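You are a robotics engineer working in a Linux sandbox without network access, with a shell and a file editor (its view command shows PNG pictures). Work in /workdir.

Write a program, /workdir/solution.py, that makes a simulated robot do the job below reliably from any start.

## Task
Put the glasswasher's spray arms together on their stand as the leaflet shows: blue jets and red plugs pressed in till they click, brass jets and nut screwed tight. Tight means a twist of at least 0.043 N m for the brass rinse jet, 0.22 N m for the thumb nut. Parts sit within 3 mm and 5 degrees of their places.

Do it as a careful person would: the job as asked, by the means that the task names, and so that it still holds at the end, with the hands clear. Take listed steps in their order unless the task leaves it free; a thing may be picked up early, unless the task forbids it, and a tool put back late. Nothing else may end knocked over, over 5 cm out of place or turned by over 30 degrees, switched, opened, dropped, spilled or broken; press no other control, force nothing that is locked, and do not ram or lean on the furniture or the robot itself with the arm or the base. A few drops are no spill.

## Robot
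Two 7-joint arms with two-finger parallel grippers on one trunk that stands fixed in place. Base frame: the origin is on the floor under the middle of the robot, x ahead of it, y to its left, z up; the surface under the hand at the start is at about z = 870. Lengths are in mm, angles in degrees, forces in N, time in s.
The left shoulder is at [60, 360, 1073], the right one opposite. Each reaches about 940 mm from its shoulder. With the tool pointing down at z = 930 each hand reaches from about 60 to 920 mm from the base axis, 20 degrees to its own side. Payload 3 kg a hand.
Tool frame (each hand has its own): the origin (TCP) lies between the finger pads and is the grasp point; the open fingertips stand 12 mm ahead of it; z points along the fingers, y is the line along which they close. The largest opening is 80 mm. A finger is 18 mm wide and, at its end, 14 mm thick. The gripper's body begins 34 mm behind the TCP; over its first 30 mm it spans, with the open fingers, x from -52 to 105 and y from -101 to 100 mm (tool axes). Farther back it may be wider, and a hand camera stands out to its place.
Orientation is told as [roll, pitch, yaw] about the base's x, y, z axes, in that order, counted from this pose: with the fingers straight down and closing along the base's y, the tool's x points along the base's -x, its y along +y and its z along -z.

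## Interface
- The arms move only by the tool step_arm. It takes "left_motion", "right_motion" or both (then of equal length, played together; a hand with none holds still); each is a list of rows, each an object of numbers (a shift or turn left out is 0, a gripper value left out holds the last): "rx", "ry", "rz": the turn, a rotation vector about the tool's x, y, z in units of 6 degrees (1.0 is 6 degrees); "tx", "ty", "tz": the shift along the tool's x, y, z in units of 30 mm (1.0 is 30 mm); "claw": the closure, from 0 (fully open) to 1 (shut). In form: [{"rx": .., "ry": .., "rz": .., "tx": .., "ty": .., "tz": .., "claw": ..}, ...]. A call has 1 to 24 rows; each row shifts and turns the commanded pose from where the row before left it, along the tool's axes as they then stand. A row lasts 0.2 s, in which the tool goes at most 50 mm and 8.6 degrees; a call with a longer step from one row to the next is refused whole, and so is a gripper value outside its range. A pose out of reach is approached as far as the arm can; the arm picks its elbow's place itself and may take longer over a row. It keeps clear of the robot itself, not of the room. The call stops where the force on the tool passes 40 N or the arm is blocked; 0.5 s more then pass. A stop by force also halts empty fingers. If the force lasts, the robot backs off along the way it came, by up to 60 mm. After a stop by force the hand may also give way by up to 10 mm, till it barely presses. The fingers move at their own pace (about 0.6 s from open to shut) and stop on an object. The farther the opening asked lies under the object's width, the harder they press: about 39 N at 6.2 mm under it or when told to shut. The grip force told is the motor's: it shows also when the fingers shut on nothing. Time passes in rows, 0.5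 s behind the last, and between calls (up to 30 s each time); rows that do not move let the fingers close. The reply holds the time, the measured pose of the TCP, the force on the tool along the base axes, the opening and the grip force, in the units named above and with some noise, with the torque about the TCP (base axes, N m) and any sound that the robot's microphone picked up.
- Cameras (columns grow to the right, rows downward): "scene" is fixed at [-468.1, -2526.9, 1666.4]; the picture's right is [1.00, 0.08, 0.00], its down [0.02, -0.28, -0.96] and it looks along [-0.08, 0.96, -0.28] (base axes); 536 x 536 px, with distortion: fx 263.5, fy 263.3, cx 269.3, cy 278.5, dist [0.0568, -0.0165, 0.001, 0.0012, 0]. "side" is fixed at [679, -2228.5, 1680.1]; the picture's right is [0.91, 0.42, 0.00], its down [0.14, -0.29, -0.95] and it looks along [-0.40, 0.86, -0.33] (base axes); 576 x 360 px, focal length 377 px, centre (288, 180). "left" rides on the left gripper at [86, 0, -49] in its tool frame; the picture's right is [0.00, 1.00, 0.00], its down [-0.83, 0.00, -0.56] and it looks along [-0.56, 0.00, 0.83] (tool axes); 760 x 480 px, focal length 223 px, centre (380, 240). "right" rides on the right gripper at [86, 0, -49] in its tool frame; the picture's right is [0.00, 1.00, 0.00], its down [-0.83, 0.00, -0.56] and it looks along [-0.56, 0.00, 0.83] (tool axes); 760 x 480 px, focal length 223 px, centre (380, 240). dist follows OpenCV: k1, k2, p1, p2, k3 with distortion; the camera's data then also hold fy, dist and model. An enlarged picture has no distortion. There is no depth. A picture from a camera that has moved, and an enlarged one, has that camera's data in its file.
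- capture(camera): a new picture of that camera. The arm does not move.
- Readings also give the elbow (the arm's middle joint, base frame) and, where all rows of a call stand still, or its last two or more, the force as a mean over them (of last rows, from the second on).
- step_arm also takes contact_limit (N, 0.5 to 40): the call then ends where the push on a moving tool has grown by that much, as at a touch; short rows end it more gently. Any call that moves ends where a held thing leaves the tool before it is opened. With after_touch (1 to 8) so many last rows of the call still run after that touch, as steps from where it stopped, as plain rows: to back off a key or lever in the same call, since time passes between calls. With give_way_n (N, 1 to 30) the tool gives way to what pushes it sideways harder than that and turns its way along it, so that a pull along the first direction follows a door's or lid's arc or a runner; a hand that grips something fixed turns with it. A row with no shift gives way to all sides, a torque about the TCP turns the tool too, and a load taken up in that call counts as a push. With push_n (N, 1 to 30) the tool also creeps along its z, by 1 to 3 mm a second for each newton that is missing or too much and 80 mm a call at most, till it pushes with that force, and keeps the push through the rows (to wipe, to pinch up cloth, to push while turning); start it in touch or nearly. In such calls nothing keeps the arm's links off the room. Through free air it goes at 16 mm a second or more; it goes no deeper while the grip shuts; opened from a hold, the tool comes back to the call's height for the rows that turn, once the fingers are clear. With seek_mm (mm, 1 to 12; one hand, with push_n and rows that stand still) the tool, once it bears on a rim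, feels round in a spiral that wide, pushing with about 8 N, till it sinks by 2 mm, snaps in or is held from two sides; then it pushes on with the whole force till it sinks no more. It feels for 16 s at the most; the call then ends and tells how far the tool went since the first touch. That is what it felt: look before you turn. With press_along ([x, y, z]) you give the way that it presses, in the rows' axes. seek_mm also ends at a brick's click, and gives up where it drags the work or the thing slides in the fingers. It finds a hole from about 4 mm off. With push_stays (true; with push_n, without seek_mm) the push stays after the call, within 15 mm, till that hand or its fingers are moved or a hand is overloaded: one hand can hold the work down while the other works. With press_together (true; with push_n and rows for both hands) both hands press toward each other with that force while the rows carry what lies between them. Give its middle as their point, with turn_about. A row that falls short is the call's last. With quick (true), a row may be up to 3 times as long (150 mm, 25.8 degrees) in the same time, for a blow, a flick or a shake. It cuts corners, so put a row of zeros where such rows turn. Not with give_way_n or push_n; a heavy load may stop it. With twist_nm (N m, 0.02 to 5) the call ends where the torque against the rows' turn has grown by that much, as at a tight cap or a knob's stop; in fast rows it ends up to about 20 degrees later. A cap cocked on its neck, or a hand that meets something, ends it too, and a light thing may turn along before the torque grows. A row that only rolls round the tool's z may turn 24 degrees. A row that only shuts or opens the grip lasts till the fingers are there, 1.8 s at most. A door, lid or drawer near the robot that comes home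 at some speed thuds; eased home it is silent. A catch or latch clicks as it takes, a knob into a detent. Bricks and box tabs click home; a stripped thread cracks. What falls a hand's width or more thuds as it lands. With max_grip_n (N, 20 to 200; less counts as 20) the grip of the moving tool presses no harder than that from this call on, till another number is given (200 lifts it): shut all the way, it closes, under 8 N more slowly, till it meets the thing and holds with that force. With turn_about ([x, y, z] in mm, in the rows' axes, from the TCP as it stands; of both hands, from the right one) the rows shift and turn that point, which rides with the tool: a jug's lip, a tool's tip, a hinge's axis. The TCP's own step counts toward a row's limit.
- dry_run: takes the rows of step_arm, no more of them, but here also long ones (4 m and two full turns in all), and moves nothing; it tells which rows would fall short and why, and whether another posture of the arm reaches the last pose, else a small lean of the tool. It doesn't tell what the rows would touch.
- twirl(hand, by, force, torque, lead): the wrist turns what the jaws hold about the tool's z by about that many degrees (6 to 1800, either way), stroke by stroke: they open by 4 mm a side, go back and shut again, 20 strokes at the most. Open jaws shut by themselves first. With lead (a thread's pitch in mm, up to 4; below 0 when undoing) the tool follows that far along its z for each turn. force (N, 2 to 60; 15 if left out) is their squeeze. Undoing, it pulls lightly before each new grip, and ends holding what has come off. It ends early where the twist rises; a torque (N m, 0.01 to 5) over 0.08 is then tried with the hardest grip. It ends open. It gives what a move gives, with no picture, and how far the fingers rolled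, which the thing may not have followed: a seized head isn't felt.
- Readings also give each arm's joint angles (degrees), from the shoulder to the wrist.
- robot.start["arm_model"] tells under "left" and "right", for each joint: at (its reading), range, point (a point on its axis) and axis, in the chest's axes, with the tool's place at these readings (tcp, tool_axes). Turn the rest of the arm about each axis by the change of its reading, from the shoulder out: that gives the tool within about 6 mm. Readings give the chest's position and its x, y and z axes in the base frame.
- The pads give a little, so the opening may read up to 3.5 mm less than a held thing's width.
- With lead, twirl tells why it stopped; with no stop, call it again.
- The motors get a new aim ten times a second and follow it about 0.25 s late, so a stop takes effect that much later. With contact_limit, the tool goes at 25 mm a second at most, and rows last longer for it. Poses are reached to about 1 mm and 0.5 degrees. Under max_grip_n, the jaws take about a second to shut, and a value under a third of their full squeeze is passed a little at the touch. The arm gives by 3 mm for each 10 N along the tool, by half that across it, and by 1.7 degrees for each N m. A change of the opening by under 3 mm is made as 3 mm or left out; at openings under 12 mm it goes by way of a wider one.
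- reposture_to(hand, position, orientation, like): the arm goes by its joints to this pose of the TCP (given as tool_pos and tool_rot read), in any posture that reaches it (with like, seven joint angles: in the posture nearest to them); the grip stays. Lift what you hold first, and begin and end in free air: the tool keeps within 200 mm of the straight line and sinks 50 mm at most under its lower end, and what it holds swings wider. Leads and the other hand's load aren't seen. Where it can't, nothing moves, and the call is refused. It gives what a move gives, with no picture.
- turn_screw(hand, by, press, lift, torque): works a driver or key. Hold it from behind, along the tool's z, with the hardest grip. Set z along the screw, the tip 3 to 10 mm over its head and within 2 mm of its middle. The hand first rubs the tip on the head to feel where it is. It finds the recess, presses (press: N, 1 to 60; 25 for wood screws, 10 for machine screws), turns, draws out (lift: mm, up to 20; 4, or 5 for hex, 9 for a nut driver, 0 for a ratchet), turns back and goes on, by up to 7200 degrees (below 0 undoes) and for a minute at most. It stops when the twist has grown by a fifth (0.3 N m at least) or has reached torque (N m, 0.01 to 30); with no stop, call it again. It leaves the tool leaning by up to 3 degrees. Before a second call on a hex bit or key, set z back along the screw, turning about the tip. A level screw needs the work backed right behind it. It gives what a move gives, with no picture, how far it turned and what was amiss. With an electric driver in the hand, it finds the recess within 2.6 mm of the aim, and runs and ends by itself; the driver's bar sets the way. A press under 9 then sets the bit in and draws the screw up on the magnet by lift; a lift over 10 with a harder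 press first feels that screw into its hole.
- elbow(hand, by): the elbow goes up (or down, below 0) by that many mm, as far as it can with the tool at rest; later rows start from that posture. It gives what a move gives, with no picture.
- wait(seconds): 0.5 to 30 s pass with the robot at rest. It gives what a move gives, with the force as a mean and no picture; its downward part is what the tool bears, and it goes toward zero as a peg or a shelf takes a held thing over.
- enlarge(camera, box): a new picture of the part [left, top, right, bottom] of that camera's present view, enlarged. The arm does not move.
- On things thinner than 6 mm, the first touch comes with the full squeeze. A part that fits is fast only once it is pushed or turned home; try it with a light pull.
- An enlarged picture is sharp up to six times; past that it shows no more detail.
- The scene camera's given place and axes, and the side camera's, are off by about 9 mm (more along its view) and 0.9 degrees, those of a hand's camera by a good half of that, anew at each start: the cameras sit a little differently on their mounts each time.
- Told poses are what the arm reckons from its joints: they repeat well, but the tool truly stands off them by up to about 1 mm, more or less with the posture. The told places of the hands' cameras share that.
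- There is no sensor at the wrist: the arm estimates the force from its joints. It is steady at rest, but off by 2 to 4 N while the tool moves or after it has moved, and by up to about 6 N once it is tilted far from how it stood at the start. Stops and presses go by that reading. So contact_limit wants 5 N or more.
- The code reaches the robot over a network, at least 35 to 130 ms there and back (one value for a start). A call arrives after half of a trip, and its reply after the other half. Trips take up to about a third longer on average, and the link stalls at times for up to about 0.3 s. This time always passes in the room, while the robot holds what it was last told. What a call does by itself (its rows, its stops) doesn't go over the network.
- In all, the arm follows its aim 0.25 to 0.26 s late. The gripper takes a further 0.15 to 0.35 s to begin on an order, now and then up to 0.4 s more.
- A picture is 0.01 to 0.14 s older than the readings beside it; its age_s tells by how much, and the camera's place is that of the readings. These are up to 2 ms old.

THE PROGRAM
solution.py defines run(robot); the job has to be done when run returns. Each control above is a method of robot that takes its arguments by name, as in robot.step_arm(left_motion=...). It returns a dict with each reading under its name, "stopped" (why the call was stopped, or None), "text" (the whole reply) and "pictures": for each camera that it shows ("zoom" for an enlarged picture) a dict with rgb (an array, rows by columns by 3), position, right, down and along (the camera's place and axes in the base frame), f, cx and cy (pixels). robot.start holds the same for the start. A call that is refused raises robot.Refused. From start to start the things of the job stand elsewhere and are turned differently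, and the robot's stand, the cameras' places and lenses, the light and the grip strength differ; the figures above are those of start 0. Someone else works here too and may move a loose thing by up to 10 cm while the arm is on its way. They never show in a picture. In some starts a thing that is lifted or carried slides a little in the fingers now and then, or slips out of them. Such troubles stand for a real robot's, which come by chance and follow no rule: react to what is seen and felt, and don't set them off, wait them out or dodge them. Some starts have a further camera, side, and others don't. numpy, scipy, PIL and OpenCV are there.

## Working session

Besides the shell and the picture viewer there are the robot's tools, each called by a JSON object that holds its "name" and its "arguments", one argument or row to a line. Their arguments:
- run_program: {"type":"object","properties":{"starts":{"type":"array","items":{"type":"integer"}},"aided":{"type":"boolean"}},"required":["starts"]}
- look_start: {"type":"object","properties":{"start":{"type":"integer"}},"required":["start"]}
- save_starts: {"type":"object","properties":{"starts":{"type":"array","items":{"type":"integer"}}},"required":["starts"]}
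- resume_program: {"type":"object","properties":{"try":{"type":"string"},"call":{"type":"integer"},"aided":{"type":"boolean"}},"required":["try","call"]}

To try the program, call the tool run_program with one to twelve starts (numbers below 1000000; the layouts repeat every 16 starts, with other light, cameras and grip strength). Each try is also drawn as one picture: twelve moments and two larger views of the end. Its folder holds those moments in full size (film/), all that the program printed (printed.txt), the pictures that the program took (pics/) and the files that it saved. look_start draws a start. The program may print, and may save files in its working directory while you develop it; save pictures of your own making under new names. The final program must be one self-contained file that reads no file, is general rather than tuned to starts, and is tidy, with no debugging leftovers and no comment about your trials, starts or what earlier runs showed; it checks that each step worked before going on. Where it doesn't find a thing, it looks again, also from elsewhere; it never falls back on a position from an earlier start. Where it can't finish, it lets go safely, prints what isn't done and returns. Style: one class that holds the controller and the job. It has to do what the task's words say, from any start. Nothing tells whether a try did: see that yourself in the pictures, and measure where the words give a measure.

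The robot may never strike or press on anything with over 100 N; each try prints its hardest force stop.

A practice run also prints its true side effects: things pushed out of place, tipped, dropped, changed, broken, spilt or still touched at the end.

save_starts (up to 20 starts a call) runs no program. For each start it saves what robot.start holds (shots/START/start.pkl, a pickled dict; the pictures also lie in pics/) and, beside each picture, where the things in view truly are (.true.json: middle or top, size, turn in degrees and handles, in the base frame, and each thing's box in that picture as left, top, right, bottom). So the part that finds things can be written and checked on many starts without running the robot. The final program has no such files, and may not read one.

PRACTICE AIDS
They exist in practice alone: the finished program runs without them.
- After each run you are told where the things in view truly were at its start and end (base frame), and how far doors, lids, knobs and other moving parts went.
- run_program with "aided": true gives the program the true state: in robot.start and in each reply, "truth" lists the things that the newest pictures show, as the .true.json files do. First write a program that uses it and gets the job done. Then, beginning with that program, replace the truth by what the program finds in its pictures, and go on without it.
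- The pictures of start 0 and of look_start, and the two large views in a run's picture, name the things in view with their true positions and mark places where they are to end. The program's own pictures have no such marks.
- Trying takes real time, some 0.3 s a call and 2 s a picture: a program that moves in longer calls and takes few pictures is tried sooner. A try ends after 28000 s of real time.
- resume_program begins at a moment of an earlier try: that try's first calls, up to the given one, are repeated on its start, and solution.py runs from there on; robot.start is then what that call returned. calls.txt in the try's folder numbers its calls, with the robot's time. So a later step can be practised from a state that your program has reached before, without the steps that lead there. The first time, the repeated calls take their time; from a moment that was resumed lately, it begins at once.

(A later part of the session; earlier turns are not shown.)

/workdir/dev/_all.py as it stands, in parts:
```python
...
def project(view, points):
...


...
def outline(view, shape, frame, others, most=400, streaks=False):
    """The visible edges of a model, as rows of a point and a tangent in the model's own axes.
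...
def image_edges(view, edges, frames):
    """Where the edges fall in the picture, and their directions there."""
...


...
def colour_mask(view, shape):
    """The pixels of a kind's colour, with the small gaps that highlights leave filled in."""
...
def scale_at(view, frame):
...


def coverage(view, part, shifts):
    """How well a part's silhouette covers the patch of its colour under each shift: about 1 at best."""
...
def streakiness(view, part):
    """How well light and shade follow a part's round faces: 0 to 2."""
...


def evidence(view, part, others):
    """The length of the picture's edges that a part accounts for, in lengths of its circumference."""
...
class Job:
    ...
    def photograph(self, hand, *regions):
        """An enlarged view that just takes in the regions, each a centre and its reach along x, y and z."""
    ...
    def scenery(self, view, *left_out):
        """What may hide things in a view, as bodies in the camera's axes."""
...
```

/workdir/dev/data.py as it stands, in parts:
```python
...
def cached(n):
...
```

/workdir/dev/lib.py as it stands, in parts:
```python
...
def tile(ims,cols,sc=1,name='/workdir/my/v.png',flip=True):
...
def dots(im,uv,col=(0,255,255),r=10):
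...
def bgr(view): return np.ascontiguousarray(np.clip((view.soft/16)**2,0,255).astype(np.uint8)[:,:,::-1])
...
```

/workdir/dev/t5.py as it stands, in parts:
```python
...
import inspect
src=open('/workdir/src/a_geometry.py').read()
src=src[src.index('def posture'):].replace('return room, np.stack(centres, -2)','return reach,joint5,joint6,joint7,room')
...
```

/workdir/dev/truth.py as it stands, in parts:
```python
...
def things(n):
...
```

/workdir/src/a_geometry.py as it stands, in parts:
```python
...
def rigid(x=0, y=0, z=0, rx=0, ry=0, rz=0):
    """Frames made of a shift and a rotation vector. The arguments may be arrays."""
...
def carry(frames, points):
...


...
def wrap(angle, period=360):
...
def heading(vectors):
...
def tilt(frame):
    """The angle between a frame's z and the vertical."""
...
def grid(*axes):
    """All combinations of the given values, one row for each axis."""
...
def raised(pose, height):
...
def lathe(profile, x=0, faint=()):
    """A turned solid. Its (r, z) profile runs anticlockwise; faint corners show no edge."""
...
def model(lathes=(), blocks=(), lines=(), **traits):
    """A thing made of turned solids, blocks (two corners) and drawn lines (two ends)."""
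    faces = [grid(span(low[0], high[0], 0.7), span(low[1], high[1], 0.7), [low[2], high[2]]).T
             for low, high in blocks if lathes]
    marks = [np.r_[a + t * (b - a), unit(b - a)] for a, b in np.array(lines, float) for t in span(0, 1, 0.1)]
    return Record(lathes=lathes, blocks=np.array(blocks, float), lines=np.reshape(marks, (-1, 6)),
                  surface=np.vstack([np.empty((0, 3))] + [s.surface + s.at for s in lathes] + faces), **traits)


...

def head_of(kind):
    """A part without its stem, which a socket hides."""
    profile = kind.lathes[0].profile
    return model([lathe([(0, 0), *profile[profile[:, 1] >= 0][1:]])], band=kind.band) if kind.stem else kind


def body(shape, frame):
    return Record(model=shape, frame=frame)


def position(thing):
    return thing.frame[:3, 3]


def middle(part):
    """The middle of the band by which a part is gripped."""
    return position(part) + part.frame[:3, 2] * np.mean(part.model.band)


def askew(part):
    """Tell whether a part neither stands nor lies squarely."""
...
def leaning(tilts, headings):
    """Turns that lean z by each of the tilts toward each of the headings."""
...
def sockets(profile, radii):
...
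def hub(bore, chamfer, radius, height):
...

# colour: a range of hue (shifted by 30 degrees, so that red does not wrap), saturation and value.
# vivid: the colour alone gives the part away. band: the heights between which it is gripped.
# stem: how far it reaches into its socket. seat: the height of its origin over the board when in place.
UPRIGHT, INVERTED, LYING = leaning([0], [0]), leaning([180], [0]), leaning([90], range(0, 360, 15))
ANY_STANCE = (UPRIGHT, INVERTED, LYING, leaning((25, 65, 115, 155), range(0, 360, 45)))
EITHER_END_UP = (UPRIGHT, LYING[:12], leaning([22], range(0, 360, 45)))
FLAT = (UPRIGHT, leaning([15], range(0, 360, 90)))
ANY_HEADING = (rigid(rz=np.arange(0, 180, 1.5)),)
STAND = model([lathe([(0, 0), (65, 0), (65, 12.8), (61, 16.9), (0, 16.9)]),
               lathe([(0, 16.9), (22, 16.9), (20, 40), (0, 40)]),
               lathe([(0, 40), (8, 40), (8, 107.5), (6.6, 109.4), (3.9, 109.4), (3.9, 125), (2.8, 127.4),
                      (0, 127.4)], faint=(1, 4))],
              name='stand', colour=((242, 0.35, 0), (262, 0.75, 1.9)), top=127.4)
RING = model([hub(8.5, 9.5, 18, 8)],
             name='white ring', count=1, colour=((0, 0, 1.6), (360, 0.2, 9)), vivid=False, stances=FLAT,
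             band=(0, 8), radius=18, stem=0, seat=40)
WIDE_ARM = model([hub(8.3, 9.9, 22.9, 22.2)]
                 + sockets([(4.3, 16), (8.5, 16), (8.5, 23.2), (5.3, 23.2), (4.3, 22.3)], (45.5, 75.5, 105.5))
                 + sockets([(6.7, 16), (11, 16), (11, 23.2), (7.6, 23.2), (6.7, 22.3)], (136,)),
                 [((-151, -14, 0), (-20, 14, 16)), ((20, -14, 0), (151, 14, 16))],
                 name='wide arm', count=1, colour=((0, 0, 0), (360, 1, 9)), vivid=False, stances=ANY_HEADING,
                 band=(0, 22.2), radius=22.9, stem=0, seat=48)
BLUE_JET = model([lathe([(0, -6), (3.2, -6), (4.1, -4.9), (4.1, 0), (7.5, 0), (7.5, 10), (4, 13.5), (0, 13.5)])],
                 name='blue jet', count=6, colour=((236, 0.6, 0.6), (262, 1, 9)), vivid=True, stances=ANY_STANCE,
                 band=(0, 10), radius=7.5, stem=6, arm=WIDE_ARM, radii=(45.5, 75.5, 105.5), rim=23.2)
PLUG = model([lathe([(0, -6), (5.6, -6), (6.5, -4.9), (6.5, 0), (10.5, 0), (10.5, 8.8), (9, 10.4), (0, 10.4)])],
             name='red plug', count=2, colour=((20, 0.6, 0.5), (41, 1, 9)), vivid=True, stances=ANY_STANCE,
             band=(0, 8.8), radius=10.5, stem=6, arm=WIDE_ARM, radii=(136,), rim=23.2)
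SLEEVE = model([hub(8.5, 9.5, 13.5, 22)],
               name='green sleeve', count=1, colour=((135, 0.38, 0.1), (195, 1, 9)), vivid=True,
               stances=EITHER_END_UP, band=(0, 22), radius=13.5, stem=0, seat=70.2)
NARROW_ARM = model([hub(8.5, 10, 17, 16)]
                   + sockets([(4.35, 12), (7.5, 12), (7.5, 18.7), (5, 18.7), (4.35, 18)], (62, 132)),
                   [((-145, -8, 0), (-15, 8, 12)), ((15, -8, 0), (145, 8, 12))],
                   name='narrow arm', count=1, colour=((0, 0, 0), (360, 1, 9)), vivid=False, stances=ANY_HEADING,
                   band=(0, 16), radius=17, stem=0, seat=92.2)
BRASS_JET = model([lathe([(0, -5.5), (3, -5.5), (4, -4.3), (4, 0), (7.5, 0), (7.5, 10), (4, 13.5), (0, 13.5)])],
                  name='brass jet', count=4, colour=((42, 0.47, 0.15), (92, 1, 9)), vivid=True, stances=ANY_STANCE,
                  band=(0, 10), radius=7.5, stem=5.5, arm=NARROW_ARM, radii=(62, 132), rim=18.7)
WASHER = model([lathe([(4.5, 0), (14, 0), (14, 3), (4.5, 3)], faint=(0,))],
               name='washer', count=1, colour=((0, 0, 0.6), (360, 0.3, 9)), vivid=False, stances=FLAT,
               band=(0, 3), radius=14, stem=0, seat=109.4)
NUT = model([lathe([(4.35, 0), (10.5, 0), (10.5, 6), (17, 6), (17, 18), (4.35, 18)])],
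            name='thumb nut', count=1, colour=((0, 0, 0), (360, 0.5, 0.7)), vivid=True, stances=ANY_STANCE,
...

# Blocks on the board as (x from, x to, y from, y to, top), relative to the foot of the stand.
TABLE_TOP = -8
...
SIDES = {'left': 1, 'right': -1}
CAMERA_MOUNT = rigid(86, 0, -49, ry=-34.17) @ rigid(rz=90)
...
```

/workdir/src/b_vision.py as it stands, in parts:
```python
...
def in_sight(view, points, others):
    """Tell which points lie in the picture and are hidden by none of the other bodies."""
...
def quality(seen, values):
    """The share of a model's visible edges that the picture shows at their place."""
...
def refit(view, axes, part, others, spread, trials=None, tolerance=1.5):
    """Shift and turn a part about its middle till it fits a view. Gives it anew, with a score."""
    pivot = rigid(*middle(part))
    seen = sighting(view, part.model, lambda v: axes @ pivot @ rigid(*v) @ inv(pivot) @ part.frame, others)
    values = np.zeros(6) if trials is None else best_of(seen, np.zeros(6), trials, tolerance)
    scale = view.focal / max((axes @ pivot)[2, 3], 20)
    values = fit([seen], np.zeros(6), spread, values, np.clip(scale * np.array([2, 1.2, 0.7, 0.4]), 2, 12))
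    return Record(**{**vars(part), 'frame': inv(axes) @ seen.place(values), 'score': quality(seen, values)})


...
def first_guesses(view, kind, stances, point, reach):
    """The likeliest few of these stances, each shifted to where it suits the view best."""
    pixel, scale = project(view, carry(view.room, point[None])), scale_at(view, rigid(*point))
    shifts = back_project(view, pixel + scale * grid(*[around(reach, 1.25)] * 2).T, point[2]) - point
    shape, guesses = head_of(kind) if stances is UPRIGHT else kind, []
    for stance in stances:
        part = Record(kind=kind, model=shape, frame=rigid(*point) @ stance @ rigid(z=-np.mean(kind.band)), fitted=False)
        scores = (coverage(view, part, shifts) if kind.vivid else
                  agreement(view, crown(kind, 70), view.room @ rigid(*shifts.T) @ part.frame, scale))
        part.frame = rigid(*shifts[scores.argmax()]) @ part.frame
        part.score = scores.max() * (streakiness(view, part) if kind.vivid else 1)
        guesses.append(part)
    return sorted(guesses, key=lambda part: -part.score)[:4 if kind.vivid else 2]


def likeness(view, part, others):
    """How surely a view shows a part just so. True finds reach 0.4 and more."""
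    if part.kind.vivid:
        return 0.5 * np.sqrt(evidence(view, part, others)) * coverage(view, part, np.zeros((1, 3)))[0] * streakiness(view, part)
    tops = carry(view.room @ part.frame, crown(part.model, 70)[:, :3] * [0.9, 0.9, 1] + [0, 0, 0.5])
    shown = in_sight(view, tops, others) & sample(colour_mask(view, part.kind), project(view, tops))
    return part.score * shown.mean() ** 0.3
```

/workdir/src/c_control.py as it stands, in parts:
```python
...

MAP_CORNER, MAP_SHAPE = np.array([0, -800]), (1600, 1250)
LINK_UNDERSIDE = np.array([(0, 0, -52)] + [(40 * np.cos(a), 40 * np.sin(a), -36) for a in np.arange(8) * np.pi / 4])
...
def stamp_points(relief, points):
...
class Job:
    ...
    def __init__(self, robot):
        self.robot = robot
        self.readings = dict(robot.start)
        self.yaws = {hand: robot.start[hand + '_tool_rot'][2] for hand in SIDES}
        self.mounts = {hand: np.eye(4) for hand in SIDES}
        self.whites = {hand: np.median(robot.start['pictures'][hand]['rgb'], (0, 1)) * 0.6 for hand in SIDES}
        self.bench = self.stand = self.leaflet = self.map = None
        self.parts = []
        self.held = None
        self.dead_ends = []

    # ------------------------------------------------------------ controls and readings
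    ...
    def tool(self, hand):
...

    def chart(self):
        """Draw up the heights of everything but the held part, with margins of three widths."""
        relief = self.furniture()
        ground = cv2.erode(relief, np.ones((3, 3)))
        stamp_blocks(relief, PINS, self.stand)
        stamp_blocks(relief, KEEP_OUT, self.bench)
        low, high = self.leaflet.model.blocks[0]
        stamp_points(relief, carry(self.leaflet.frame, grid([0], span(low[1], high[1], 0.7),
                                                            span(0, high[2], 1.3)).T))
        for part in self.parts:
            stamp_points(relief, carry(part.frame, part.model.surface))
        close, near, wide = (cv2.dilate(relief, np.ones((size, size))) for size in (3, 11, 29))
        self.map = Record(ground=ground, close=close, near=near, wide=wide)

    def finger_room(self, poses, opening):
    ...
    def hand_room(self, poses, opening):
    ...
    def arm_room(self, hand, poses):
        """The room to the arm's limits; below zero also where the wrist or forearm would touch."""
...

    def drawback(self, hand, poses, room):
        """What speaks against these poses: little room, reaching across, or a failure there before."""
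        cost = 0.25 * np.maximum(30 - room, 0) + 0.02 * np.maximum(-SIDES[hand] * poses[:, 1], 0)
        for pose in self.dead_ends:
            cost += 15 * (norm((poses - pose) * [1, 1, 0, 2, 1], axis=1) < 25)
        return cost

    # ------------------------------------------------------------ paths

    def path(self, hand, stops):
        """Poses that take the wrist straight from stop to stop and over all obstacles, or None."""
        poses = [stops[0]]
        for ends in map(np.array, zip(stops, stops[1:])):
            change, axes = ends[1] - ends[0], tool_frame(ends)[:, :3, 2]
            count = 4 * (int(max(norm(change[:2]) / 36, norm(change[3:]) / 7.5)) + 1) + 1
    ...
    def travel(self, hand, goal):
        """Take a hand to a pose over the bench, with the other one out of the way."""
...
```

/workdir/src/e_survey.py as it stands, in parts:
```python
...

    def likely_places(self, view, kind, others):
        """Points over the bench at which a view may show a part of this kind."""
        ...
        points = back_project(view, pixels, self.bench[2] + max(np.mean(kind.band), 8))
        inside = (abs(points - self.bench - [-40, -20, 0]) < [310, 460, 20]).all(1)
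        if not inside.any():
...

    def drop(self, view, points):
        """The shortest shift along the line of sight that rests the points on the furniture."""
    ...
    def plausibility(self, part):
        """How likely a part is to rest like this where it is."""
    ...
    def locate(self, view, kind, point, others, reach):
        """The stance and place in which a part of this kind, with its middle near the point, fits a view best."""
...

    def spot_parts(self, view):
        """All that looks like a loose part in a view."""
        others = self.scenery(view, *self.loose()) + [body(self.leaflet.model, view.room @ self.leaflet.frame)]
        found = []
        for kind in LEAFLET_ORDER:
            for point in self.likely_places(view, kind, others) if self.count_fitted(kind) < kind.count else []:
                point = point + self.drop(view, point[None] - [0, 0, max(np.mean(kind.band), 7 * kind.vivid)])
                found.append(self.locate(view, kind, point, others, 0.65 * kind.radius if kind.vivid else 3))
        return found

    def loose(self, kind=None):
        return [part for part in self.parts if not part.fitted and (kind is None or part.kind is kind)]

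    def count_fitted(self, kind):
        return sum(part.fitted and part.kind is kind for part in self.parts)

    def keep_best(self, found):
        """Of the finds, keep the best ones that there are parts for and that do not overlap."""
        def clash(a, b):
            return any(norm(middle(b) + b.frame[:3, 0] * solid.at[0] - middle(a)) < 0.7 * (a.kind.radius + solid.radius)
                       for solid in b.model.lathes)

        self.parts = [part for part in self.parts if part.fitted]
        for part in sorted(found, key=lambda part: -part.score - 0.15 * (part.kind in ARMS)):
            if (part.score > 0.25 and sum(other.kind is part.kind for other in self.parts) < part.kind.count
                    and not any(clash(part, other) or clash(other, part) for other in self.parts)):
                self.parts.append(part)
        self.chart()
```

View /workdir/my/layouts.png

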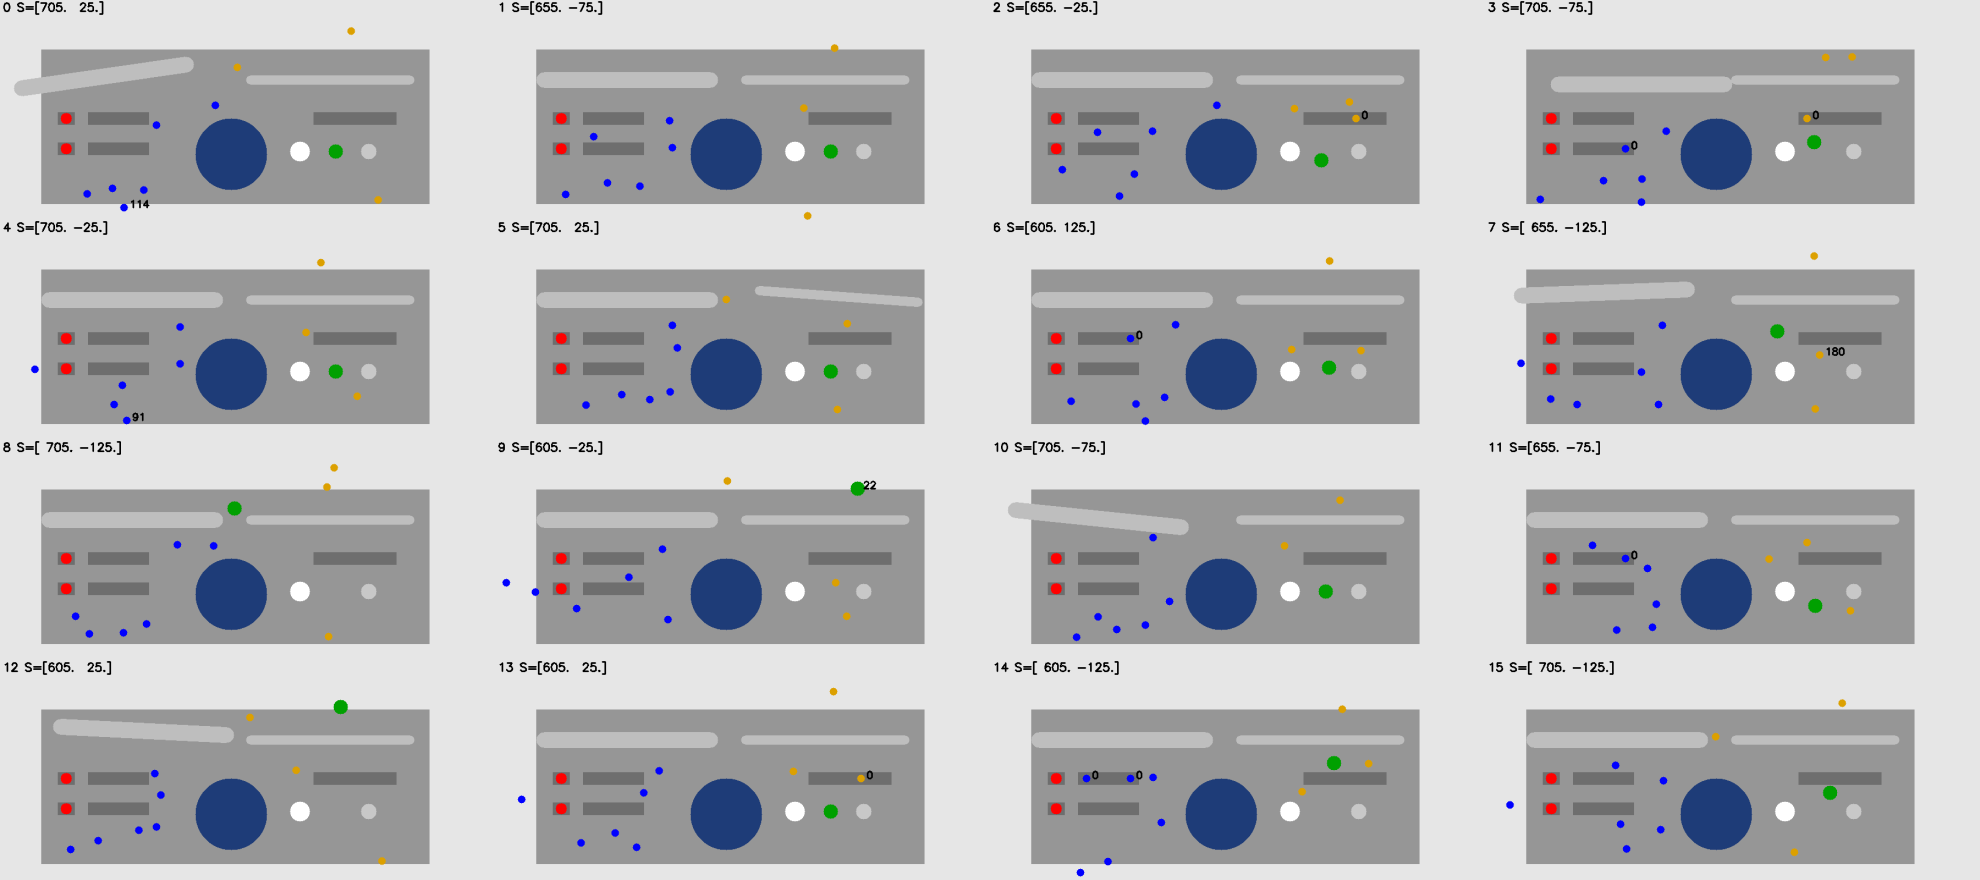

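View /workdir/start0/pics/000_right.png

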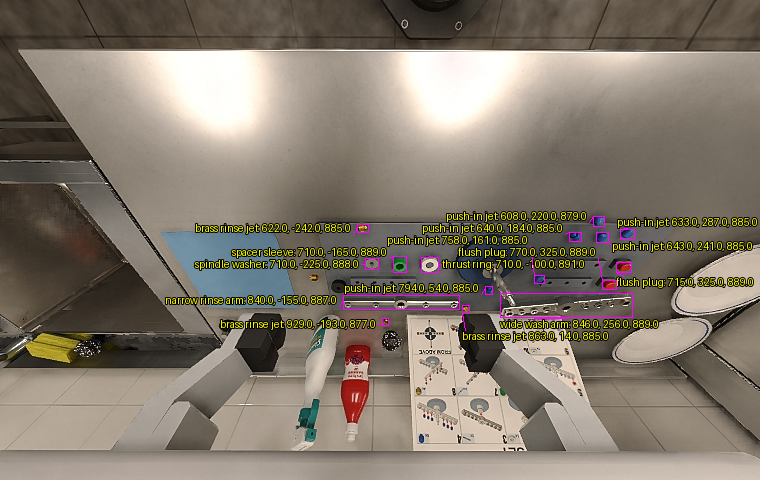

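```bash
cd /workdir && cp -r src /workdir/my/src_backup1 && python - <<'EOF'
import re
p='src/a_geometry.py'; s=open(p).read()
a=s.index("# colour: a range of hue"); b=s.index("# Blocks on the board as")
new='''UPRIGHT, INVERTED, LYING = leaning([0], [0]), leaning([180], [0]), leaning([90], range(0, 360, 15))
ANY_STANCE = (UPRIGHT, INVERTED, LYING, leaning((20, 40, 65, 115, 140, 160), range(0, 360, 45)))
EITHER_END_UP = (UPRIGHT, LYING[:12], leaning([22], range(0, 360, 45)))
FLAT = (UPRIGHT, leaning([15], range(0, 360, 90)))
ANY_HEADING = (rigid(rz=np.arange(0, 180, 1.5)),)
ANY_COLOUR = (0, 0, 0), (360, 1, 9)


def kind_of(name, lathes, blocks=(), count=1, vivid=True, stances=ANY_STANCE, stem=0, arm=None, proud=0,
            twist=None, **traits):
    """A kind of part.

    colour   a range of hue (shifted by 30 degrees, so that red does not wrap), saturation and value
    vivid    whether the colour alone gives it away
    least    the likeness from which it counts as found
    band     the heights between which it is gripped
    seat     the height of its origin when it is home, over the board or over its arm's underside
    stem     how far it reaches into its socket; these lie at radii along its arm
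    proud    how far over its seat it rests until it is pressed or screwed home
    slack    how far over that it may be let go
    twist    how it is screwed tight
    """
    return model(lathes, blocks, name=name, count=count, vivid=vivid, stances=stances, stem=stem, arm=arm,
                 proud=proud, twist=twist, radius=lathes[0].radius, **traits)


STAND = model([lathe([(0, 0), (65, 0), (65, 12.8), (61, 16.9), (0, 16.9)]),
               lathe([(0, 16.9), (22, 16.9), (20, 40), (0, 40)]),
               lathe([(0, 40), (8, 40), (8, 107.5), (6.6, 109.4), (3.9, 109.4), (3.9, 125), (2.8, 127.4),
                      (0, 127.4)], faint=(1, 4))],
              name='stand', colour=((242, 0.35, 0), (262, 0.75, 1.9)), band=(110, 127.4))
RING = kind_of('white ring', [hub(8.5, 9.5, 18, 8)], colour=((0, 0, 1.6), (360, 0.2, 9)), vivid=False,
               least=0.55, stances=FLAT, band=(0, 8), seat=40, slack=55)
WIDE_ARM = kind_of('wide arm', [hub(8.3, 9.9, 22.9, 22.2)]
                   + sockets([(4.3, 16), (8.5, 16), (8.5, 23.2), (5.3, 23.2), (4.3, 22.3)], (45.5, 75.5, 105.5))
                   + sockets([(6.7, 16), (11, 16), (11, 23.2), (7.6, 23.2), (6.7, 22.3)], (136,)),
                   [((-151, -14, 0), (-20, 14, 16)), ((20, -14, 0), (151, 14, 16))], colour=ANY_COLOUR,
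                   vivid=False, least=0.42, stances=ANY_HEADING, band=(0, 22.2), seat=48, slack=45, lever=121)
BLUE_JET = kind_of('blue jet', [lathe([(0, -6), (3.2, -6), (4.1, -4.9), (4.1, 0), (7.5, 0), (7.5, 10), (4, 13.5),
                                       (0, 13.5)])], count=6, colour=((236, 0.6, 0.6), (262, 1, 9)), least=0.33,
                   band=(0, 10), seat=23.2, stem=6, arm=WIDE_ARM, radii=(45.5, 75.5, 105.5), proud=1, slack=2.5)
PLUG = kind_of('red plug', [lathe([(0, -6), (5.6, -6), (6.5, -4.9), (6.5, 0), (10.5, 0), (10.5, 8.8), (9, 10.4),
                                   (0, 10.4)])], count=2, colour=((20, 0.6, 0.5), (41, 1, 9)), least=0.35,
               band=(0, 8.8), seat=23.2, stem=6, arm=WIDE_ARM, radii=(136,), proud=1, slack=2.5)
SLEEVE = kind_of('green sleeve', [hub(8.5, 9.5, 13.5, 22)], colour=((135, 0.38, 0.1), (195, 1, 9)), least=0.42,
                 stances=EITHER_END_UP, band=(0, 22), seat=70.2, slack=25)
NARROW_ARM = kind_of('narrow arm', [hub(8.5, 10, 17, 16)]
                     + sockets([(4.35, 12), (7.5, 12), (7.5, 18.7), (5, 18.7), (4.35, 18)], (62, 132)),
                     [((-145, -8, 0), (-15, 8, 12)), ((15, -8, 0), (145, 8, 12))], colour=ANY_COLOUR,
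                     vivid=False, least=0.45, stances=ANY_HEADING, band=(0, 16), seat=92.2, slack=8, lever=97)
BRASS_JET = kind_of('brass jet', [lathe([(0, -5.5), (3, -5.5), (4, -4.3), (4, 0), (7.5, 0), (7.5, 10), (4, 13.5),
                                         (0, 13.5)])], count=4, colour=((42, 0.47, 0.15), (92, 1, 9)), least=0.33,
                    band=(0, 10), seat=18.7, stem=5.5, arm=NARROW_ARM, radii=(62, 132), proud=4, slack=0.2,
                    twist=dict(force=15, torque=0.07, lead=1.25))
WASHER = kind_of('washer', [lathe([(4.5, 0), (14, 0), (14, 3), (4.5, 3)], faint=(0,))],
                 colour=((0, 0, 0.6), (360, 0.3, 9)), vivid=False, least=0.58, stances=FLAT, band=(0, 3),
                 seat=109.4, slack=6)
NUT = kind_of('thumb nut', [lathe([(4.35, 0), (10.5, 0), (10.5, 6), (17, 6), (17, 18), (4.35, 18)])],
              colour=((0, 0, 0), (360, 0.5, 0.7)), least=0.24, band=(6, 18), seat=112.4, proud=7.6, slack=4,
              twist=dict(force=20, torque=0.3, lead=1.25))
LEAFLET_ORDER = (RING, WIDE_ARM, BLUE_JET, PLUG, SLEEVE, NARROW_ARM, BRASS_JET, WASHER, NUT)
ARMS = (WIDE_ARM, NARROW_ARM)

'''
s=s[:a]+new+s[b:]
s=s.replace('''    return Record(lathes=lathes, blocks=np.array(blocks, float), lines=np.reshape(marks, (-1, 6)),
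                  surface=np.vstack([np.empty((0, 3))] + [s.surface + s.at for s in lathes] + faces), **traits)''',
'''    return Record(**traits, lathes=lathes, blocks=np.array(blocks, float), lines=np.reshape(marks, (-1, 6)),
                  surface=np.vstack([np.empty((0, 3))] + [s.surface + s.at for s in lathes] + faces))''')
s=s.replace('''def head_of(kind):
    """A part without its stem, which a socket hides."""
    profile = kind.lathes[0].profile
    return model([lathe([(0, 0), *profile[profile[:, 1] >= 0][1:]])], band=kind.band) if kind.stem else kind


def body(shape, frame):
    return Record(model=shape, frame=frame)
''','''def head_of(kind):
    """A part without its stem, which a socket hides."""
    profile = kind.lathes[0].profile
    return model([lathe([(0, 0), *profile[profile[:, 1] >= 0][1:]])], band=kind.band) if kind.stem else kind


def with_insert(shape, kind, socket):
    """An arm's model with one more jet or plug in it."""
    head = lathe(head_of(kind).lathes[0].profile + [0, kind.seat], socket, faint=(1,))
    return model([*shape.lathes, head], shape.blocks, band=shape.band)


def body(shape, frame):
    return Record(model=shape, frame=frame)


def changed(record, **values):
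    return Record(**{**vars(record), **values})
''')
open(p,'w').write(s)

p='src/b_vision.py'; s=open(p).read()
s=s.replace("return Record(**{**vars(part), 'frame': inv(axes) @ seen.place(values), 'score': quality(seen, values)})","return changed(part, frame=inv(axes) @ seen.place(values), score=quality(seen, values))")
s=s.replace("[:4 if kind.vivid else 2]","[:5 if kind.vivid else 2]")
s=s.replace('"""How surely a view shows a part just so. True finds reach 0.4 and more."""','"""How surely a view shows a part just so."""')
open(p,'w').write(s)

p='src/c_control.py'; s=open(p).read()
s=s.replace('''        self.parts = []
        self.held = None
        self.dead_ends = []
''','''        self.parts = []  # on the bench or on the stand
        self.held = None  # the part in the jaws
        self.pending = None  # the part that is in its place, but not yet found to be home
        self.done = []  # the kinds of the parts that are home
        self.dead_ends = []  # poses at which something went wrong
        self.phantoms = []  # places at which a closer look showed no part
''')
s=s.replace('''    def chart(self):
        """Draw up the heights of everything but the held part, with margins of three widths."""''','''    def chart(self, target=None):
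        """Draw up the heights of everything but the part to be gripped, with margins of three widths."""''')
s=s.replace('''            stamp_points(relief, carry(part.frame, part.model.surface))
''','''            points = part.model.surface
            if part is target:
                points = points[norm(points[:, :2], axis=1) > part.kind.radius + 0.5]
            stamp_points(relief, carry(part.frame, points))
''')
a=s.index("    def drawback("); b=s.index("    # ------------------------------------------------------------ paths")
s=s[:a]+'''    def shortfall(self, poses, *openings):
        """How much higher these poses must be for the hand to touch nothing at any of the openings."""
        rooms = [self.finger_room(poses, opening) for opening in openings]
        return -np.min([*rooms, self.hand_room(poses, openings[-1])], 0)

    def rate(self, hand, poses, hover):
        """The poses with their yaw wound to suit this arm, and what speaks against each.

        That is little room for the arm, there or that much higher, reaching across, or an earlier failure.
        """
        side = SIDES[hand]
        easy = heading(poses[:, :2] - [60, 360 * side]) - 45 * side
        poses = np.c_[poses[:, :4], easy + wrap(poses[:, 4] - easy)]
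        room = np.minimum(self.arm_room(hand, poses), self.arm_room(hand, raised(poses, hover)))
        cost = (0.25 * np.maximum(30 - room, 0) + 0.01 * np.maximum(-side * poses[:, 1], 0)
                + 0.01 * abs(poses[:, 4] - easy - 30 * side) + 0.03 * abs(poses[:, 3]))
        for pose in self.dead_ends:
            cost += 15 * (norm((poses - pose) * [1, 1, 0, 2, 1], axis=1) < 25)
        return poses, np.where(room > 0, cost, np.inf)

'''+s[b:]
open(p,'w').write(s)

p='src/e_survey.py'; s=open(p).read()
s=s.replace("inside = (abs(points - self.bench - [-40, -20, 0]) < [310, 460, 20]).all(1)","inside = (abs(points - self.bench - [-40, -20, 0]) < [295, 460, 20]).all(1)")
a=s.index("    def spot_parts(")
s=s[:a]+'''    def spot_parts(self, view):
        """All that looks like a loose part in a view."""
        others = self.scenery(view, *self.loose()) + [body(self.leaflet.model, view.room @ self.leaflet.frame)]
        found = []
        for kind in LEAFLET_ORDER:
            for point in self.likely_places(view, kind, others) if self.to_find(kind) else []:
                point = point + self.drop(view, point[None] - [0, 0, max(np.mean(kind.band), 7 * kind.vivid)])
                part = self.locate(view, kind, point, others, 0.65 * kind.radius if kind.vivid else 3)
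                part.score *= 0.7 ** sum(norm(middle(part) - place) < 10 for place in self.phantoms)
                found.append(part)
        return found

    def loose(self, kind=None):
        return [part for part in self.parts if not part.fitted and (kind is None or part.kind is kind)]

    def mounted(self, kind):
        return next(part for part in self.parts if part.fitted and part.kind is kind)

    def to_find(self, kind):
        """How many parts of this kind should lie loose on the bench."""
        return kind.count - self.done.count(kind) - sum(bool(part) and part.kind is kind
                                                        for part in (self.held, self.pending))

    def replace(self, old, *new):
        self.parts = [part for part in self.parts if part is not old] + list(new)
        self.chart()

    def keep_best(self, found):
        """Of the finds, keep the best ones that there are parts for and that do not overlap."""
        def clash(a, b):
            return any(norm(middle(b) + b.frame[:3, 0] * solid.at[0] - middle(a)) < 0.7 * (a.kind.radius + solid.radius)
                       for solid in b.model.lathes)

        self.parts = [part for part in self.parts if part.fitted]
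        for part in sorted(found, key=lambda part: -part.score / part.kind.least - (part.kind in ARMS)):
            if (part.score > part.kind.least and len(self.loose(part.kind)) < self.to_find(part.kind)
                    and not any(clash(part, other) or clash(other, part) for other in self.parts)):
                self.parts.append(part)
        self.chart()

    def scan(self, hand):
        """Take stock of the bench under a hand. What it shows now replaces what was known of it."""
        camera = (self.tool(hand) @ CAMERA_MOUNT)[:2, 3]
        known, found = self.loose(), []
        for centre in carry(rigid(*camera, self.bench[2] + 8, rz=self.pose(hand)[4]), grid((30, 240), (-120, 120), [0]).T):
            view = self.photograph(hand, (centre, (125, 125, 0)))
            others = self.scenery(view, *self.loose())
            known = [part for part in known if not in_sight(view, carry(view.room, middle(part) + 1.5 * part.kind.radius
                                                                        * grid((-1, 1), (-1, 1), [0]).T), others).all()]
            found += self.spot_parts(view)
        self.keep_best(known + found)

    def survey(self, kinds, hands=tuple(SIDES)):
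        """Scan the bench, from one viewpoint after another, till all parts of these kinds are found."""
        for x, y, yaw in VIEWPOINTS:
            for hand in hands:
                goal = np.r_[self.bench + [x, y * SIDES[hand], 262], 0, yaw * SIDES[hand]]
                if self.arm_room(hand, goal) > 0:
                    self.travel(hand, goal)
                    self.scan(hand)
                if all(len(self.loose(kind)) == self.to_find(kind) for kind in kinds):
                    return
'''
open(p,'w').write(s)
p='src/c_control.py'; s=open(p).read()
s=s.replace("MAP_CORNER, MAP_SHAPE =","VIEWPOINTS = (20, 215, 0), (-170, 200, 0), (20, 330, -90), (-30, 60, 50), (-20, 0, -90)\nHOVER = 45\nRELEASE = 8\nMAP_CORNER, MAP_SHAPE =")
open(p,'w').write(s)
EOF
cat > dev/t19.py <<'EOF'
from data import *
import sys,os
# survey offline with scan(), keep the parts for planner tests
for n in map(int,sys.argv[1:]):
    j,view,N=cached(n); j.chart(); t0=time.time(); allf=[]
    sp=j.spot_parts
    def spy(v):
        f=sp(v); allf.extend(f); return f
    j.spot_parts=spy
    for hand,ks in (('left',(16,17,18,19)),('right',(8,9,10,11))):
        it=iter(ks); view(ks[0]); j.photograph=lambda *a:view(next(it)); j.scan(hand)
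    miss=[k.name for k in LEAFLET_ORDER if len(j.loose(k))<k.count]
    rest=sorted([p for p in allf if not any(norm(middle(p)-middle(q))<10 for q in j.parts)],key=lambda p:-p.score/p.kind.least)
    print(n,f'{time.time()-t0:.0f}s','missing',miss,'odd',[(p.kind.name,round(tilt(p.frame)),(middle(p)-j.stand).round().tolist()) for p in j.parts if askew(p) or tilt(p.frame)>170 or p.kind is NUT or p.kind is SLEEVE],'min',min((round(float(p.score/p.kind.least),2),p.kind.name) for p in j.parts),'rest',[(p.kind.name,float(round(p.score/p.kind.least,2))) for p in rest[:2]],flush=True)
    pickle.dump([(p.kind.name,p.frame,p.score) for p in j.parts],open(f'/workdir/my/parts{n}.pkl','wb'))
EOF
cd dev; export OMP_NUM_THREADS=1; (python t19.py 0 1 2 3 4 5 6 7 > ../my/o1.txt 2>&1 &) ; python t19.py 8 9 10 11 12 13 14 15 > ../my/o2.txt 2>&1; sleep 20; cat ../my/o1.txt ../my/o2.txt
```

```text
0 36s missing [] odd [('thumb nut', 1, [74.0, -330.0, 12.0]), ('green sleeve', 0, [5.0, -190.0, 11.0]), ('blue jet', 114, [-98.0, 196.0, 1.0])] min (1.32, 'blue jet') rest [('thumb nut', 0.92), ('thumb nut', 0.83)]
1 35s missing [] odd [('thumb nut', 1, [4.0, -315.0, 12.0]), ('green sleeve', 0, [5.0, -190.0, 11.0])] min (1.42, 'wide arm') rest [('thumb nut', 1.07), ('washer', 0.72)]
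2 36s missing [] odd [('thumb nut', 0, [134.0, -406.0, 4.0]), ('green sleeve', 0, [-11.0, -182.0, 11.0])] min (1.47, 'wide arm') rest [('thumb nut', 0.95), ('washer', 0.84)]
3 28s missing ['thumb nut'] odd [('green sleeve', 0, [22.0, -178.0, 11.0])] min (1.43, 'narrow arm') rest [('brass jet', 2.34), ('brass jet', 2.08)]
4 32s missing [] odd [('green sleeve', 0, [4.0, -190.0, 11.0]), ('thumb nut', 2, [-83.0, -313.0, 12.0])] min (1.39, 'narrow arm') rest [('narrow arm', 1.02), ('thumb nut', 0.79)]
5 34s missing [] odd [('thumb nut', 1, [4.0, -315.0, 12.0]), ('green sleeve', 1, [4.0, -191.0, 11.0])] min (1.54, 'wide arm') rest [('white ring', 1.46), ('thumb nut', 0.98)]
6 28s missing [] odd [('thumb nut', 3, [5.0, -315.0, 13.0]), ('green sleeve', 0, [12.0, -196.0, 11.0])] min (1.38, 'narrow arm') rest [('thumb nut', 0.84), ('washer', 0.51)]
7 33s missing [] odd [('thumb nut', 0, [71.0, -347.0, 12.0]), ('green sleeve', 0, [78.0, -111.0, 11.0]), ('brass jet', 180, [35.0, -188.0, 9.0])] min (1.26, 'brass jet') rest [('thumb nut', 0.97), ('green sleeve', 0.7)]
8 40s missing [] odd [('green sleeve', 0, [156.0, -6.0, 11.0]), ('thumb nut', 0, [87.0, -373.0, 4.0])] min (1.42, 'narrow arm') rest [('thumb nut', 0.93), ('thumb nut', 0.9)]
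9 44s missing [] odd [('thumb nut', 0, [78.0, -331.0, 12.0]), ('green sleeve', 22, [191.0, -239.0, 7.0])] min (1.37, 'blue jet') rest [('thumb nut', 1.32), ('thumb nut', 0.82)]
10 38s missing ['brass jet'] odd [('green sleeve', 0, [5.0, -190.0, 11.0]), ('thumb nut', 4, [-85.0, -338.0, 13.0])] min (1.44, 'blue jet') rest [('white ring', 1.47), ('thumb nut', 1.32)]
11 35s missing [] odd [('thumb nut', 1, [81.0, -333.0, 12.0]), ('green sleeve', 0, [-21.0, -180.0, 11.0])] min (1.38, 'green sleeve') rest [('thumb nut', 0.98), ('thumb nut', 0.68)]
12 29s missing ['blue jet'] odd [('thumb nut', 1, [109.0, -388.0, 4.0]), ('green sleeve', 0, [195.0, -199.0, 3.0])] min (1.35, 'wide arm') rest [('blue jet', 2.28), ('brass jet', 2.28)]
13 28s missing [] odd [('thumb nut', 0, [66.0, -329.0, 12.0]), ('green sleeve', 0, [4.0, -189.0, 11.0])] min (1.25, 'blue jet') rest [('thumb nut', 0.82), ('wide arm', 0.16)]
14 43s missing [] odd [('green sleeve', 0, [94.0, -205.0, 11.0]), ('thumb nut', 31, [91.0, -372.0, 8.0])] min (1.34, 'blue jet') rest [('thumb nut', 1.25), ('washer', 0.75)]
15 28s missing [] odd [('green sleeve', 0, [39.0, -207.0, 11.0]), ('thumb nut', 2, [4.0, -315.0, 13.0])] min (1.36, 'narrow arm') rest [('thumb nut', 0.84), ('thumb nut', 0.47)]
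```

```bash
cd /workdir/dev && cat > t20.py <<'EOF'
from data import *
import sys,os
from truth import things
for n in map(int,sys.argv[1:]):
    j,view,N=cached(n); j.chart(); allf=[]
    sp=j.spot_parts
    def spy(v):
        f=sp(v); allf.extend(f); return f
    j.spot_parts=spy
    for hand,ks in (('left',(16,17,18,19)),('right',(8,9,10,11))):
        it=iter(ks); view(ks[0]); j.photograph=lambda *a:view(next(it)); j.scan(hand)
        print(n,hand,[(p.kind.name,float(round(p.score/p.kind.least,2)),(middle(p)-j.stand).round().tolist()) for p in j.parts if p.kind in (BRASS_JET,NUT,BLUE_JET)])
    rest=sorted([p for p in allf if not any(norm(middle(p)-middle(q))<10 for q in j.parts)],key=lambda p:-p.score/p.kind.least)
    print('rest',[(p.kind.name,float(round(p.score/p.kind.least,2)),(middle(p)-j.stand).round().tolist()) for p in rest[:5]],flush=True)
    print('true',[(t['name'][:5],(np.array(t['centre'])-j.stand).round().tolist()) for t in things(n) if 'jet' in t['name']])
EOF
export OMP_NUM_THREADS=1; (python t20.py 3 10 > ../my/o1.txt 2>&1 &) ; python t20.py 12 5 > ../my/o2.txt 2>&1; sleep 8; cat ../my/o1.txt ../my/o2.txt
```

```text
3 left [('blue jet', 2.44, [41.0, 92.0, 8.0]), ('blue jet', 2.4, [-86.0, 137.0, 8.0]), ('blue jet', 2.37, [-47.0, 204.0, 8.0]), ('blue jet', 2.34, [8.0, 166.0, 20.0]), ('blue jet', 2.23, [-46.0, 136.0, 8.0]), ('brass jet', 2.08, [64.0, -165.0, 14.0]), ('blue jet', 2.03, [-82.0, 319.0, 8.0])]
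3 right [('brass jet', 2.59, [177.0, -199.0, 8.0]), ('brass jet', 2.58, [176.0, -247.0, 8.0]), ('blue jet', 2.44, [41.0, 92.0, 8.0]), ('blue jet', 2.4, [-86.0, 137.0, 8.0]), ('blue jet', 2.37, [-47.0, 204.0, 8.0]), ('blue jet', 2.34, [8.0, 166.0, 20.0]), ('blue jet', 2.23, [-46.0, 136.0, 8.0]), ('brass jet', 2.19, [65.0, -165.0, 14.0]), ('brass jet', 2.11, [183.0, -248.0, -0.0]), ('blue jet', 2.03, [-82.0, 319.0, 8.0])]
rest [('brass jet', 2.34, [183.0, -198.0, -0.0]), ('brass jet', 2.08, [40.0, -321.0, 8.0]), ('brass jet', 1.28, [38.0, -321.0, 8.0]), ('thumb nut', 0.94, [90.0, -365.0, 9.0]), ('thumb nut', 0.79, [269.0, -200.0, 4.0])]
true [('push-', [-48.0, 205.0, 7.0]), ('push-', [-45.0, 135.0, 8.0]), ('push-', [10.0, 165.0, 13.0]), ('push-', [-87.0, 136.0, 8.0]), ('push-', [-82.0, 320.0, 7.0]), ('push-', [42.0, 91.0, 7.0]), ('brass', [65.0, -165.0, 13.0]), ('brass', [176.0, -199.0, 7.0]), ('brass', [177.0, -247.0, 7.0])]
10 left [('blue jet', 2.36, [-65.0, 190.0, 8.0]), ('blue jet', 2.3, [-39.0, 224.0, 8.0]), ('blue jet', 2.2, [-14.0, 95.0, 8.0]), ('blue jet', 2.15, [103.0, 123.0, 8.0]), ('blue jet', 2.05, [-54.0, 138.0, 8.0]), ('blue jet', 1.44, [-77.0, 265.0, 8.0])]
10 right [('brass jet', 2.54, [62.0, -284.0, 20.0]), ('brass jet', 2.43, [88.0, -115.0, 8.0]), ('blue jet', 2.36, [-65.0, 190.0, 8.0]), ('blue jet', 2.3, [-39.0, 224.0, 8.0]), ('blue jet', 2.15, [103.0, 123.0, 8.0]), ('blue jet', 2.05, [-54.0, 138.0, 8.0]), ('brass jet', 2.01, [170.0, -217.0, 8.0]), ('thumb nut', 1.69, [-85.0, -338.0, 13.0]), ('blue jet', 1.54, [-14.0, 95.0, 8.0]), ('blue jet', 1.44, [-77.0, 265.0, 8.0])]
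rest [('white ring', 1.47, [7.0, -135.0, 4.0]), ('thumb nut', 1.32, [269.0, -201.0, 4.0]), ('thumb nut', 0.77, [31.0, 172.0, 17.0]), ('thumb nut', 0.75, [91.0, 172.0, 16.0]), ('washer', 0.71, [63.0, -162.0, 11.0])]
true [('push-', [-64.0, 189.0, 7.0]), ('push-', [-41.0, 223.0, 8.0]), ('push-', [-13.0, 93.0, 7.0]), ('push-', [-78.0, 262.0, 8.0]), ('push-', [-56.0, 137.0, 8.0]), ('push-', [103.0, 123.0, 7.0]), ('brass', [88.0, -116.0, 7.0]), ('brass', [171.0, -217.0, 8.0]), ('brass', [-135.0, -202.0, -0.0])]
12 left [('blue jet', 2.48, [74.0, 140.0, 8.0]), ('blue jet', 2.28, [33.0, 128.0, 8.0]), ('brass jet', 2.28, [182.0, -40.0, -0.0]), ('brass jet', 2.27, [176.0, -34.0, 8.0]), ('blue jet', 2.12, [-29.0, 170.0, 8.0]), ('blue jet', 2.08, [-22.0, 137.0, 8.0]), ('blue jet', 2.04, [-46.0, 243.0, 8.0]), ('blue jet', 1.98, [-63.0, 292.0, 8.0]), ('brass jet', 1.48, [80.0, -116.0, 8.0])]
12 right [('brass jet', 2.7, [81.0, -117.0, 8.0]), ('brass jet', 2.31, [184.0, -30.0, -0.0]), ('thumb nut', 2.22, [109.0, -388.0, 4.0]), ('blue jet', 2.12, [-29.0, 170.0, 8.0]), ('blue jet', 2.08, [-22.0, 137.0, 8.0]), ('blue jet', 2.04, [-46.0, 243.0, 8.0]), ('blue jet', 1.98, [-63.0, 292.0, 8.0]), ('brass jet', 1.78, [-87.0, -273.0, 8.0]), ('brass jet', 1.78, [85.0, -288.0, 8.0]), ('blue jet', 1.51, [76.0, 141.0, 8.0])]
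rest [('blue jet', 2.28, [33.0, 128.0, 8.0]), ('brass jet', 2.28, [182.0, -40.0, -0.0]), ('brass jet', 2.27, [176.0, -34.0, 8.0]), ('brass jet', 1.75, [176.0, -34.0, 8.0]), ('brass jet', 1.46, [177.0, -34.0, 8.0])]
true [('push-', [-48.0, 243.0, 8.0]), ('push-', [-64.0, 293.0, 7.0]), ('push-', [35.0, 129.0, 7.0]), ('push-', [-29.0, 169.0, 7.0]), ('push-', [-23.0, 137.0, 7.0]), ('push-', [74.0, 140.0, 8.0]), ('brass', [176.0, -33.0, 7.0]), ('brass', [80.0, -117.0, 7.0]), ('brass', [-85.0, -273.0, 8.0])]
5 left [('blue jet', 2.57, [89.0, 97.0, 8.0]), ('blue jet', 2.27, [-37.0, 190.0, 8.0]), ('blue jet', 2.23, [-54.0, 256.0, 8.0]), ('blue jet', 2.16, [48.0, 88.0, 8.0]), ('blue jet', 2.14, [-47.0, 141.0, 8.0]), ('blue jet', 2.13, [-32.0, 103.0, 8.0]), ('brass jet', 2.03, [137.0, 1.0, 8.0])]
5 right [('blue jet', 2.57, [89.0, 97.0, 8.0]), ('brass jet', 2.55, [91.0, -219.0, 8.0]), ('brass jet', 2.44, [99.0, -387.0, -0.0]), ('brass jet', 2.39, [136.0, 0.0, 8.0]), ('blue jet', 2.27, [-37.0, 190.0, 8.0]), ('blue jet', 2.23, [-54.0, 256.0, 8.0]), ('blue jet', 2.16, [48.0, 88.0, 8.0]), ('blue jet', 2.14, [-47.0, 141.0, 8.0]), ('brass jet', 2.08, [-65.0, -203.0, 8.0]), ('thumb nut', 1.81, [4.0, -315.0, 12.0]), ('blue jet', 1.76, [-33.0, 101.0, 8.0])]
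rest [('white ring', 1.46, [7.0, -136.0, 4.0]), ('thumb nut', 0.98, [264.0, -202.0, 4.0]), ('thumb nut', 0.71, [93.0, 172.0, 16.0]), ('thumb nut', 0.62, [93.0, 182.0, 16.0]), ('washer', 0.44, [137.0, -342.0, 6.0])]
true [('push-', [-36.0, 189.0, 8.0]), ('push-', [-45.0, 138.0, 8.0]), ('push-', [90.0, 97.0, 8.0]), ('push-', [-55.0, 254.0, 8.0]), ('push-', [-31.0, 101.0, 8.0]), ('push-', [49.0, 88.0, 8.0]), ('brass', [93.0, -221.0, 8.0]), ('brass', [137.0, -1.0, 8.0]), ('brass', [-63.0, -203.0, 8.0])]
```

```bash
cd /workdir && python - <<'EOF'
p='src/e_survey.py'; s=open(p).read()
s=s.replace('''            return any(norm(middle(b) + b.frame[:3, 0] * solid.at[0] - middle(a)) < 0.7 * (a.kind.radius + solid.radius)
                       for solid in b.model.lathes)
''','''            return any(norm((middle(b) + b.frame[:3, 0] * solid.at[0] - middle(a)) * [1, 1, 0.5])
                       < 0.75 * (a.kind.radius + solid.radius) for solid in b.model.lathes)
''')
a=s.index("    def scan("); b=s.index("    def survey(")
s=s[:a]+'''    def scan(self, hand):
        """Take stock of the bench under a hand. What was known of it ranks under what it shows now."""
        under = rigid(*(self.tool(hand) @ CAMERA_MOUNT)[:2, 3], self.bench[2] + 8, rz=self.pose(hand)[4])
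        found = []
        for centre in carry(under, grid((30, 240), (-120, 120), [0]).T):
            view = self.photograph(hand, (centre, (125, 125, 0)))
            others = self.scenery(view, *self.loose())
            for part in self.loose():
                if in_sight(view, carry(view.room, middle(part)[None]), others)[0]:
                    part.score = min(part.score, 1.2 * part.kind.least)
            found += self.spot_parts(view)
        self.keep_best(self.loose() + found)

'''+s[b:]
s=s.replace("inside = (abs(points - self.bench - [-40, -20, 0]) < [295, 460, 20]).all(1)","inside = self.on_bench(points)")
s=s.replace('''    def likely_places(''','''    def on_bench(self, points):
        """Tell which points lie on the part of the bench that is free to work on."""
        return (abs(points - self.bench - [-45, -20, 0]) < [295, 460, 60]).all(-1)

    def likely_places(''')
s=s.replace('''                found.append(part)
        return found
''','''                found.append(part)
        return [part for part in found if self.on_bench(middle(part))]
''')
open(p,'w').write(s)
EOF
cd dev; cat > t21.py <<'EOF'
from data import *
ims=[]
for n,pt in ((3,(90,-365,9)),(14,(91,-372,8))):
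    j,view,N=cached(n); j.chart()
    for k in range(8,16):
        v=view(k); P=j.stand+pt
        c=project(v,carry(v.room,P[None]))[0]
        if not(20<c[0]<740 and 20<c[1]<460): continue
        p=j.locate(v,NUT,P,j.scenery(v),11)
        sc=scale_at(v,rigid(*P)); kk=100/(34*sc); M=np.array([[-kk,0,100+kk*c[0]],[0,-kk,100+kk*c[1]]])
        im=cv2.warpAffine(bgr(v),M,(200,200),flags=cv2.INTER_CUBIC); im=np.clip(im*2.,0,255).astype(np.uint8); raw=im.copy()
        e=outline(v,p.model,v.room@p.frame,[],120); dots(im,image_edges(v,e,v.room@p.frame)[0]@M[:,:2].T+M[:,2],r=8)
        m=cv2.cvtColor(cv2.warpAffine(colour_mask(v,NUT).astype(np.uint8)*255,M,(200,200)),cv2.COLOR_GRAY2BGR)
        ims.append(np.vstack([raw,im,m])); print(n,k,p.score,tilt(p.frame),middle(p)-j.stand,evidence(v,p,[]),coverage(v,p,np.zeros((1,3))),streakiness(v,p),j.plausibility(p))
tile(ims,len(ims),flip=False)
EOF
export OMP_NUM_THREADS=1; python t21.py
```

```text
3 10 0.23861046893165277 89.99932142624219 [  90.66 -366.25    9.16] 0.46912864463202675 [0.67] 1.0497358055712256 1
3 12 0.41336441904771043 42.4914128086562 [  91.68 -369.79    8.11] 0.9593260275218478 [0.81] 1.1992674560902734 0.85
14 10 0.3177814771720416 30.760446957097543 [  90.65 -371.86    7.73] 1.0855119440878975 [0.69] 1.0373915164414045 0.85
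14 12 0.38720166228661507 30.156015084504386 [  91.27 -370.45    7.93] 0.967311537856502 [0.83] 1.0920418001777807 0.85
```

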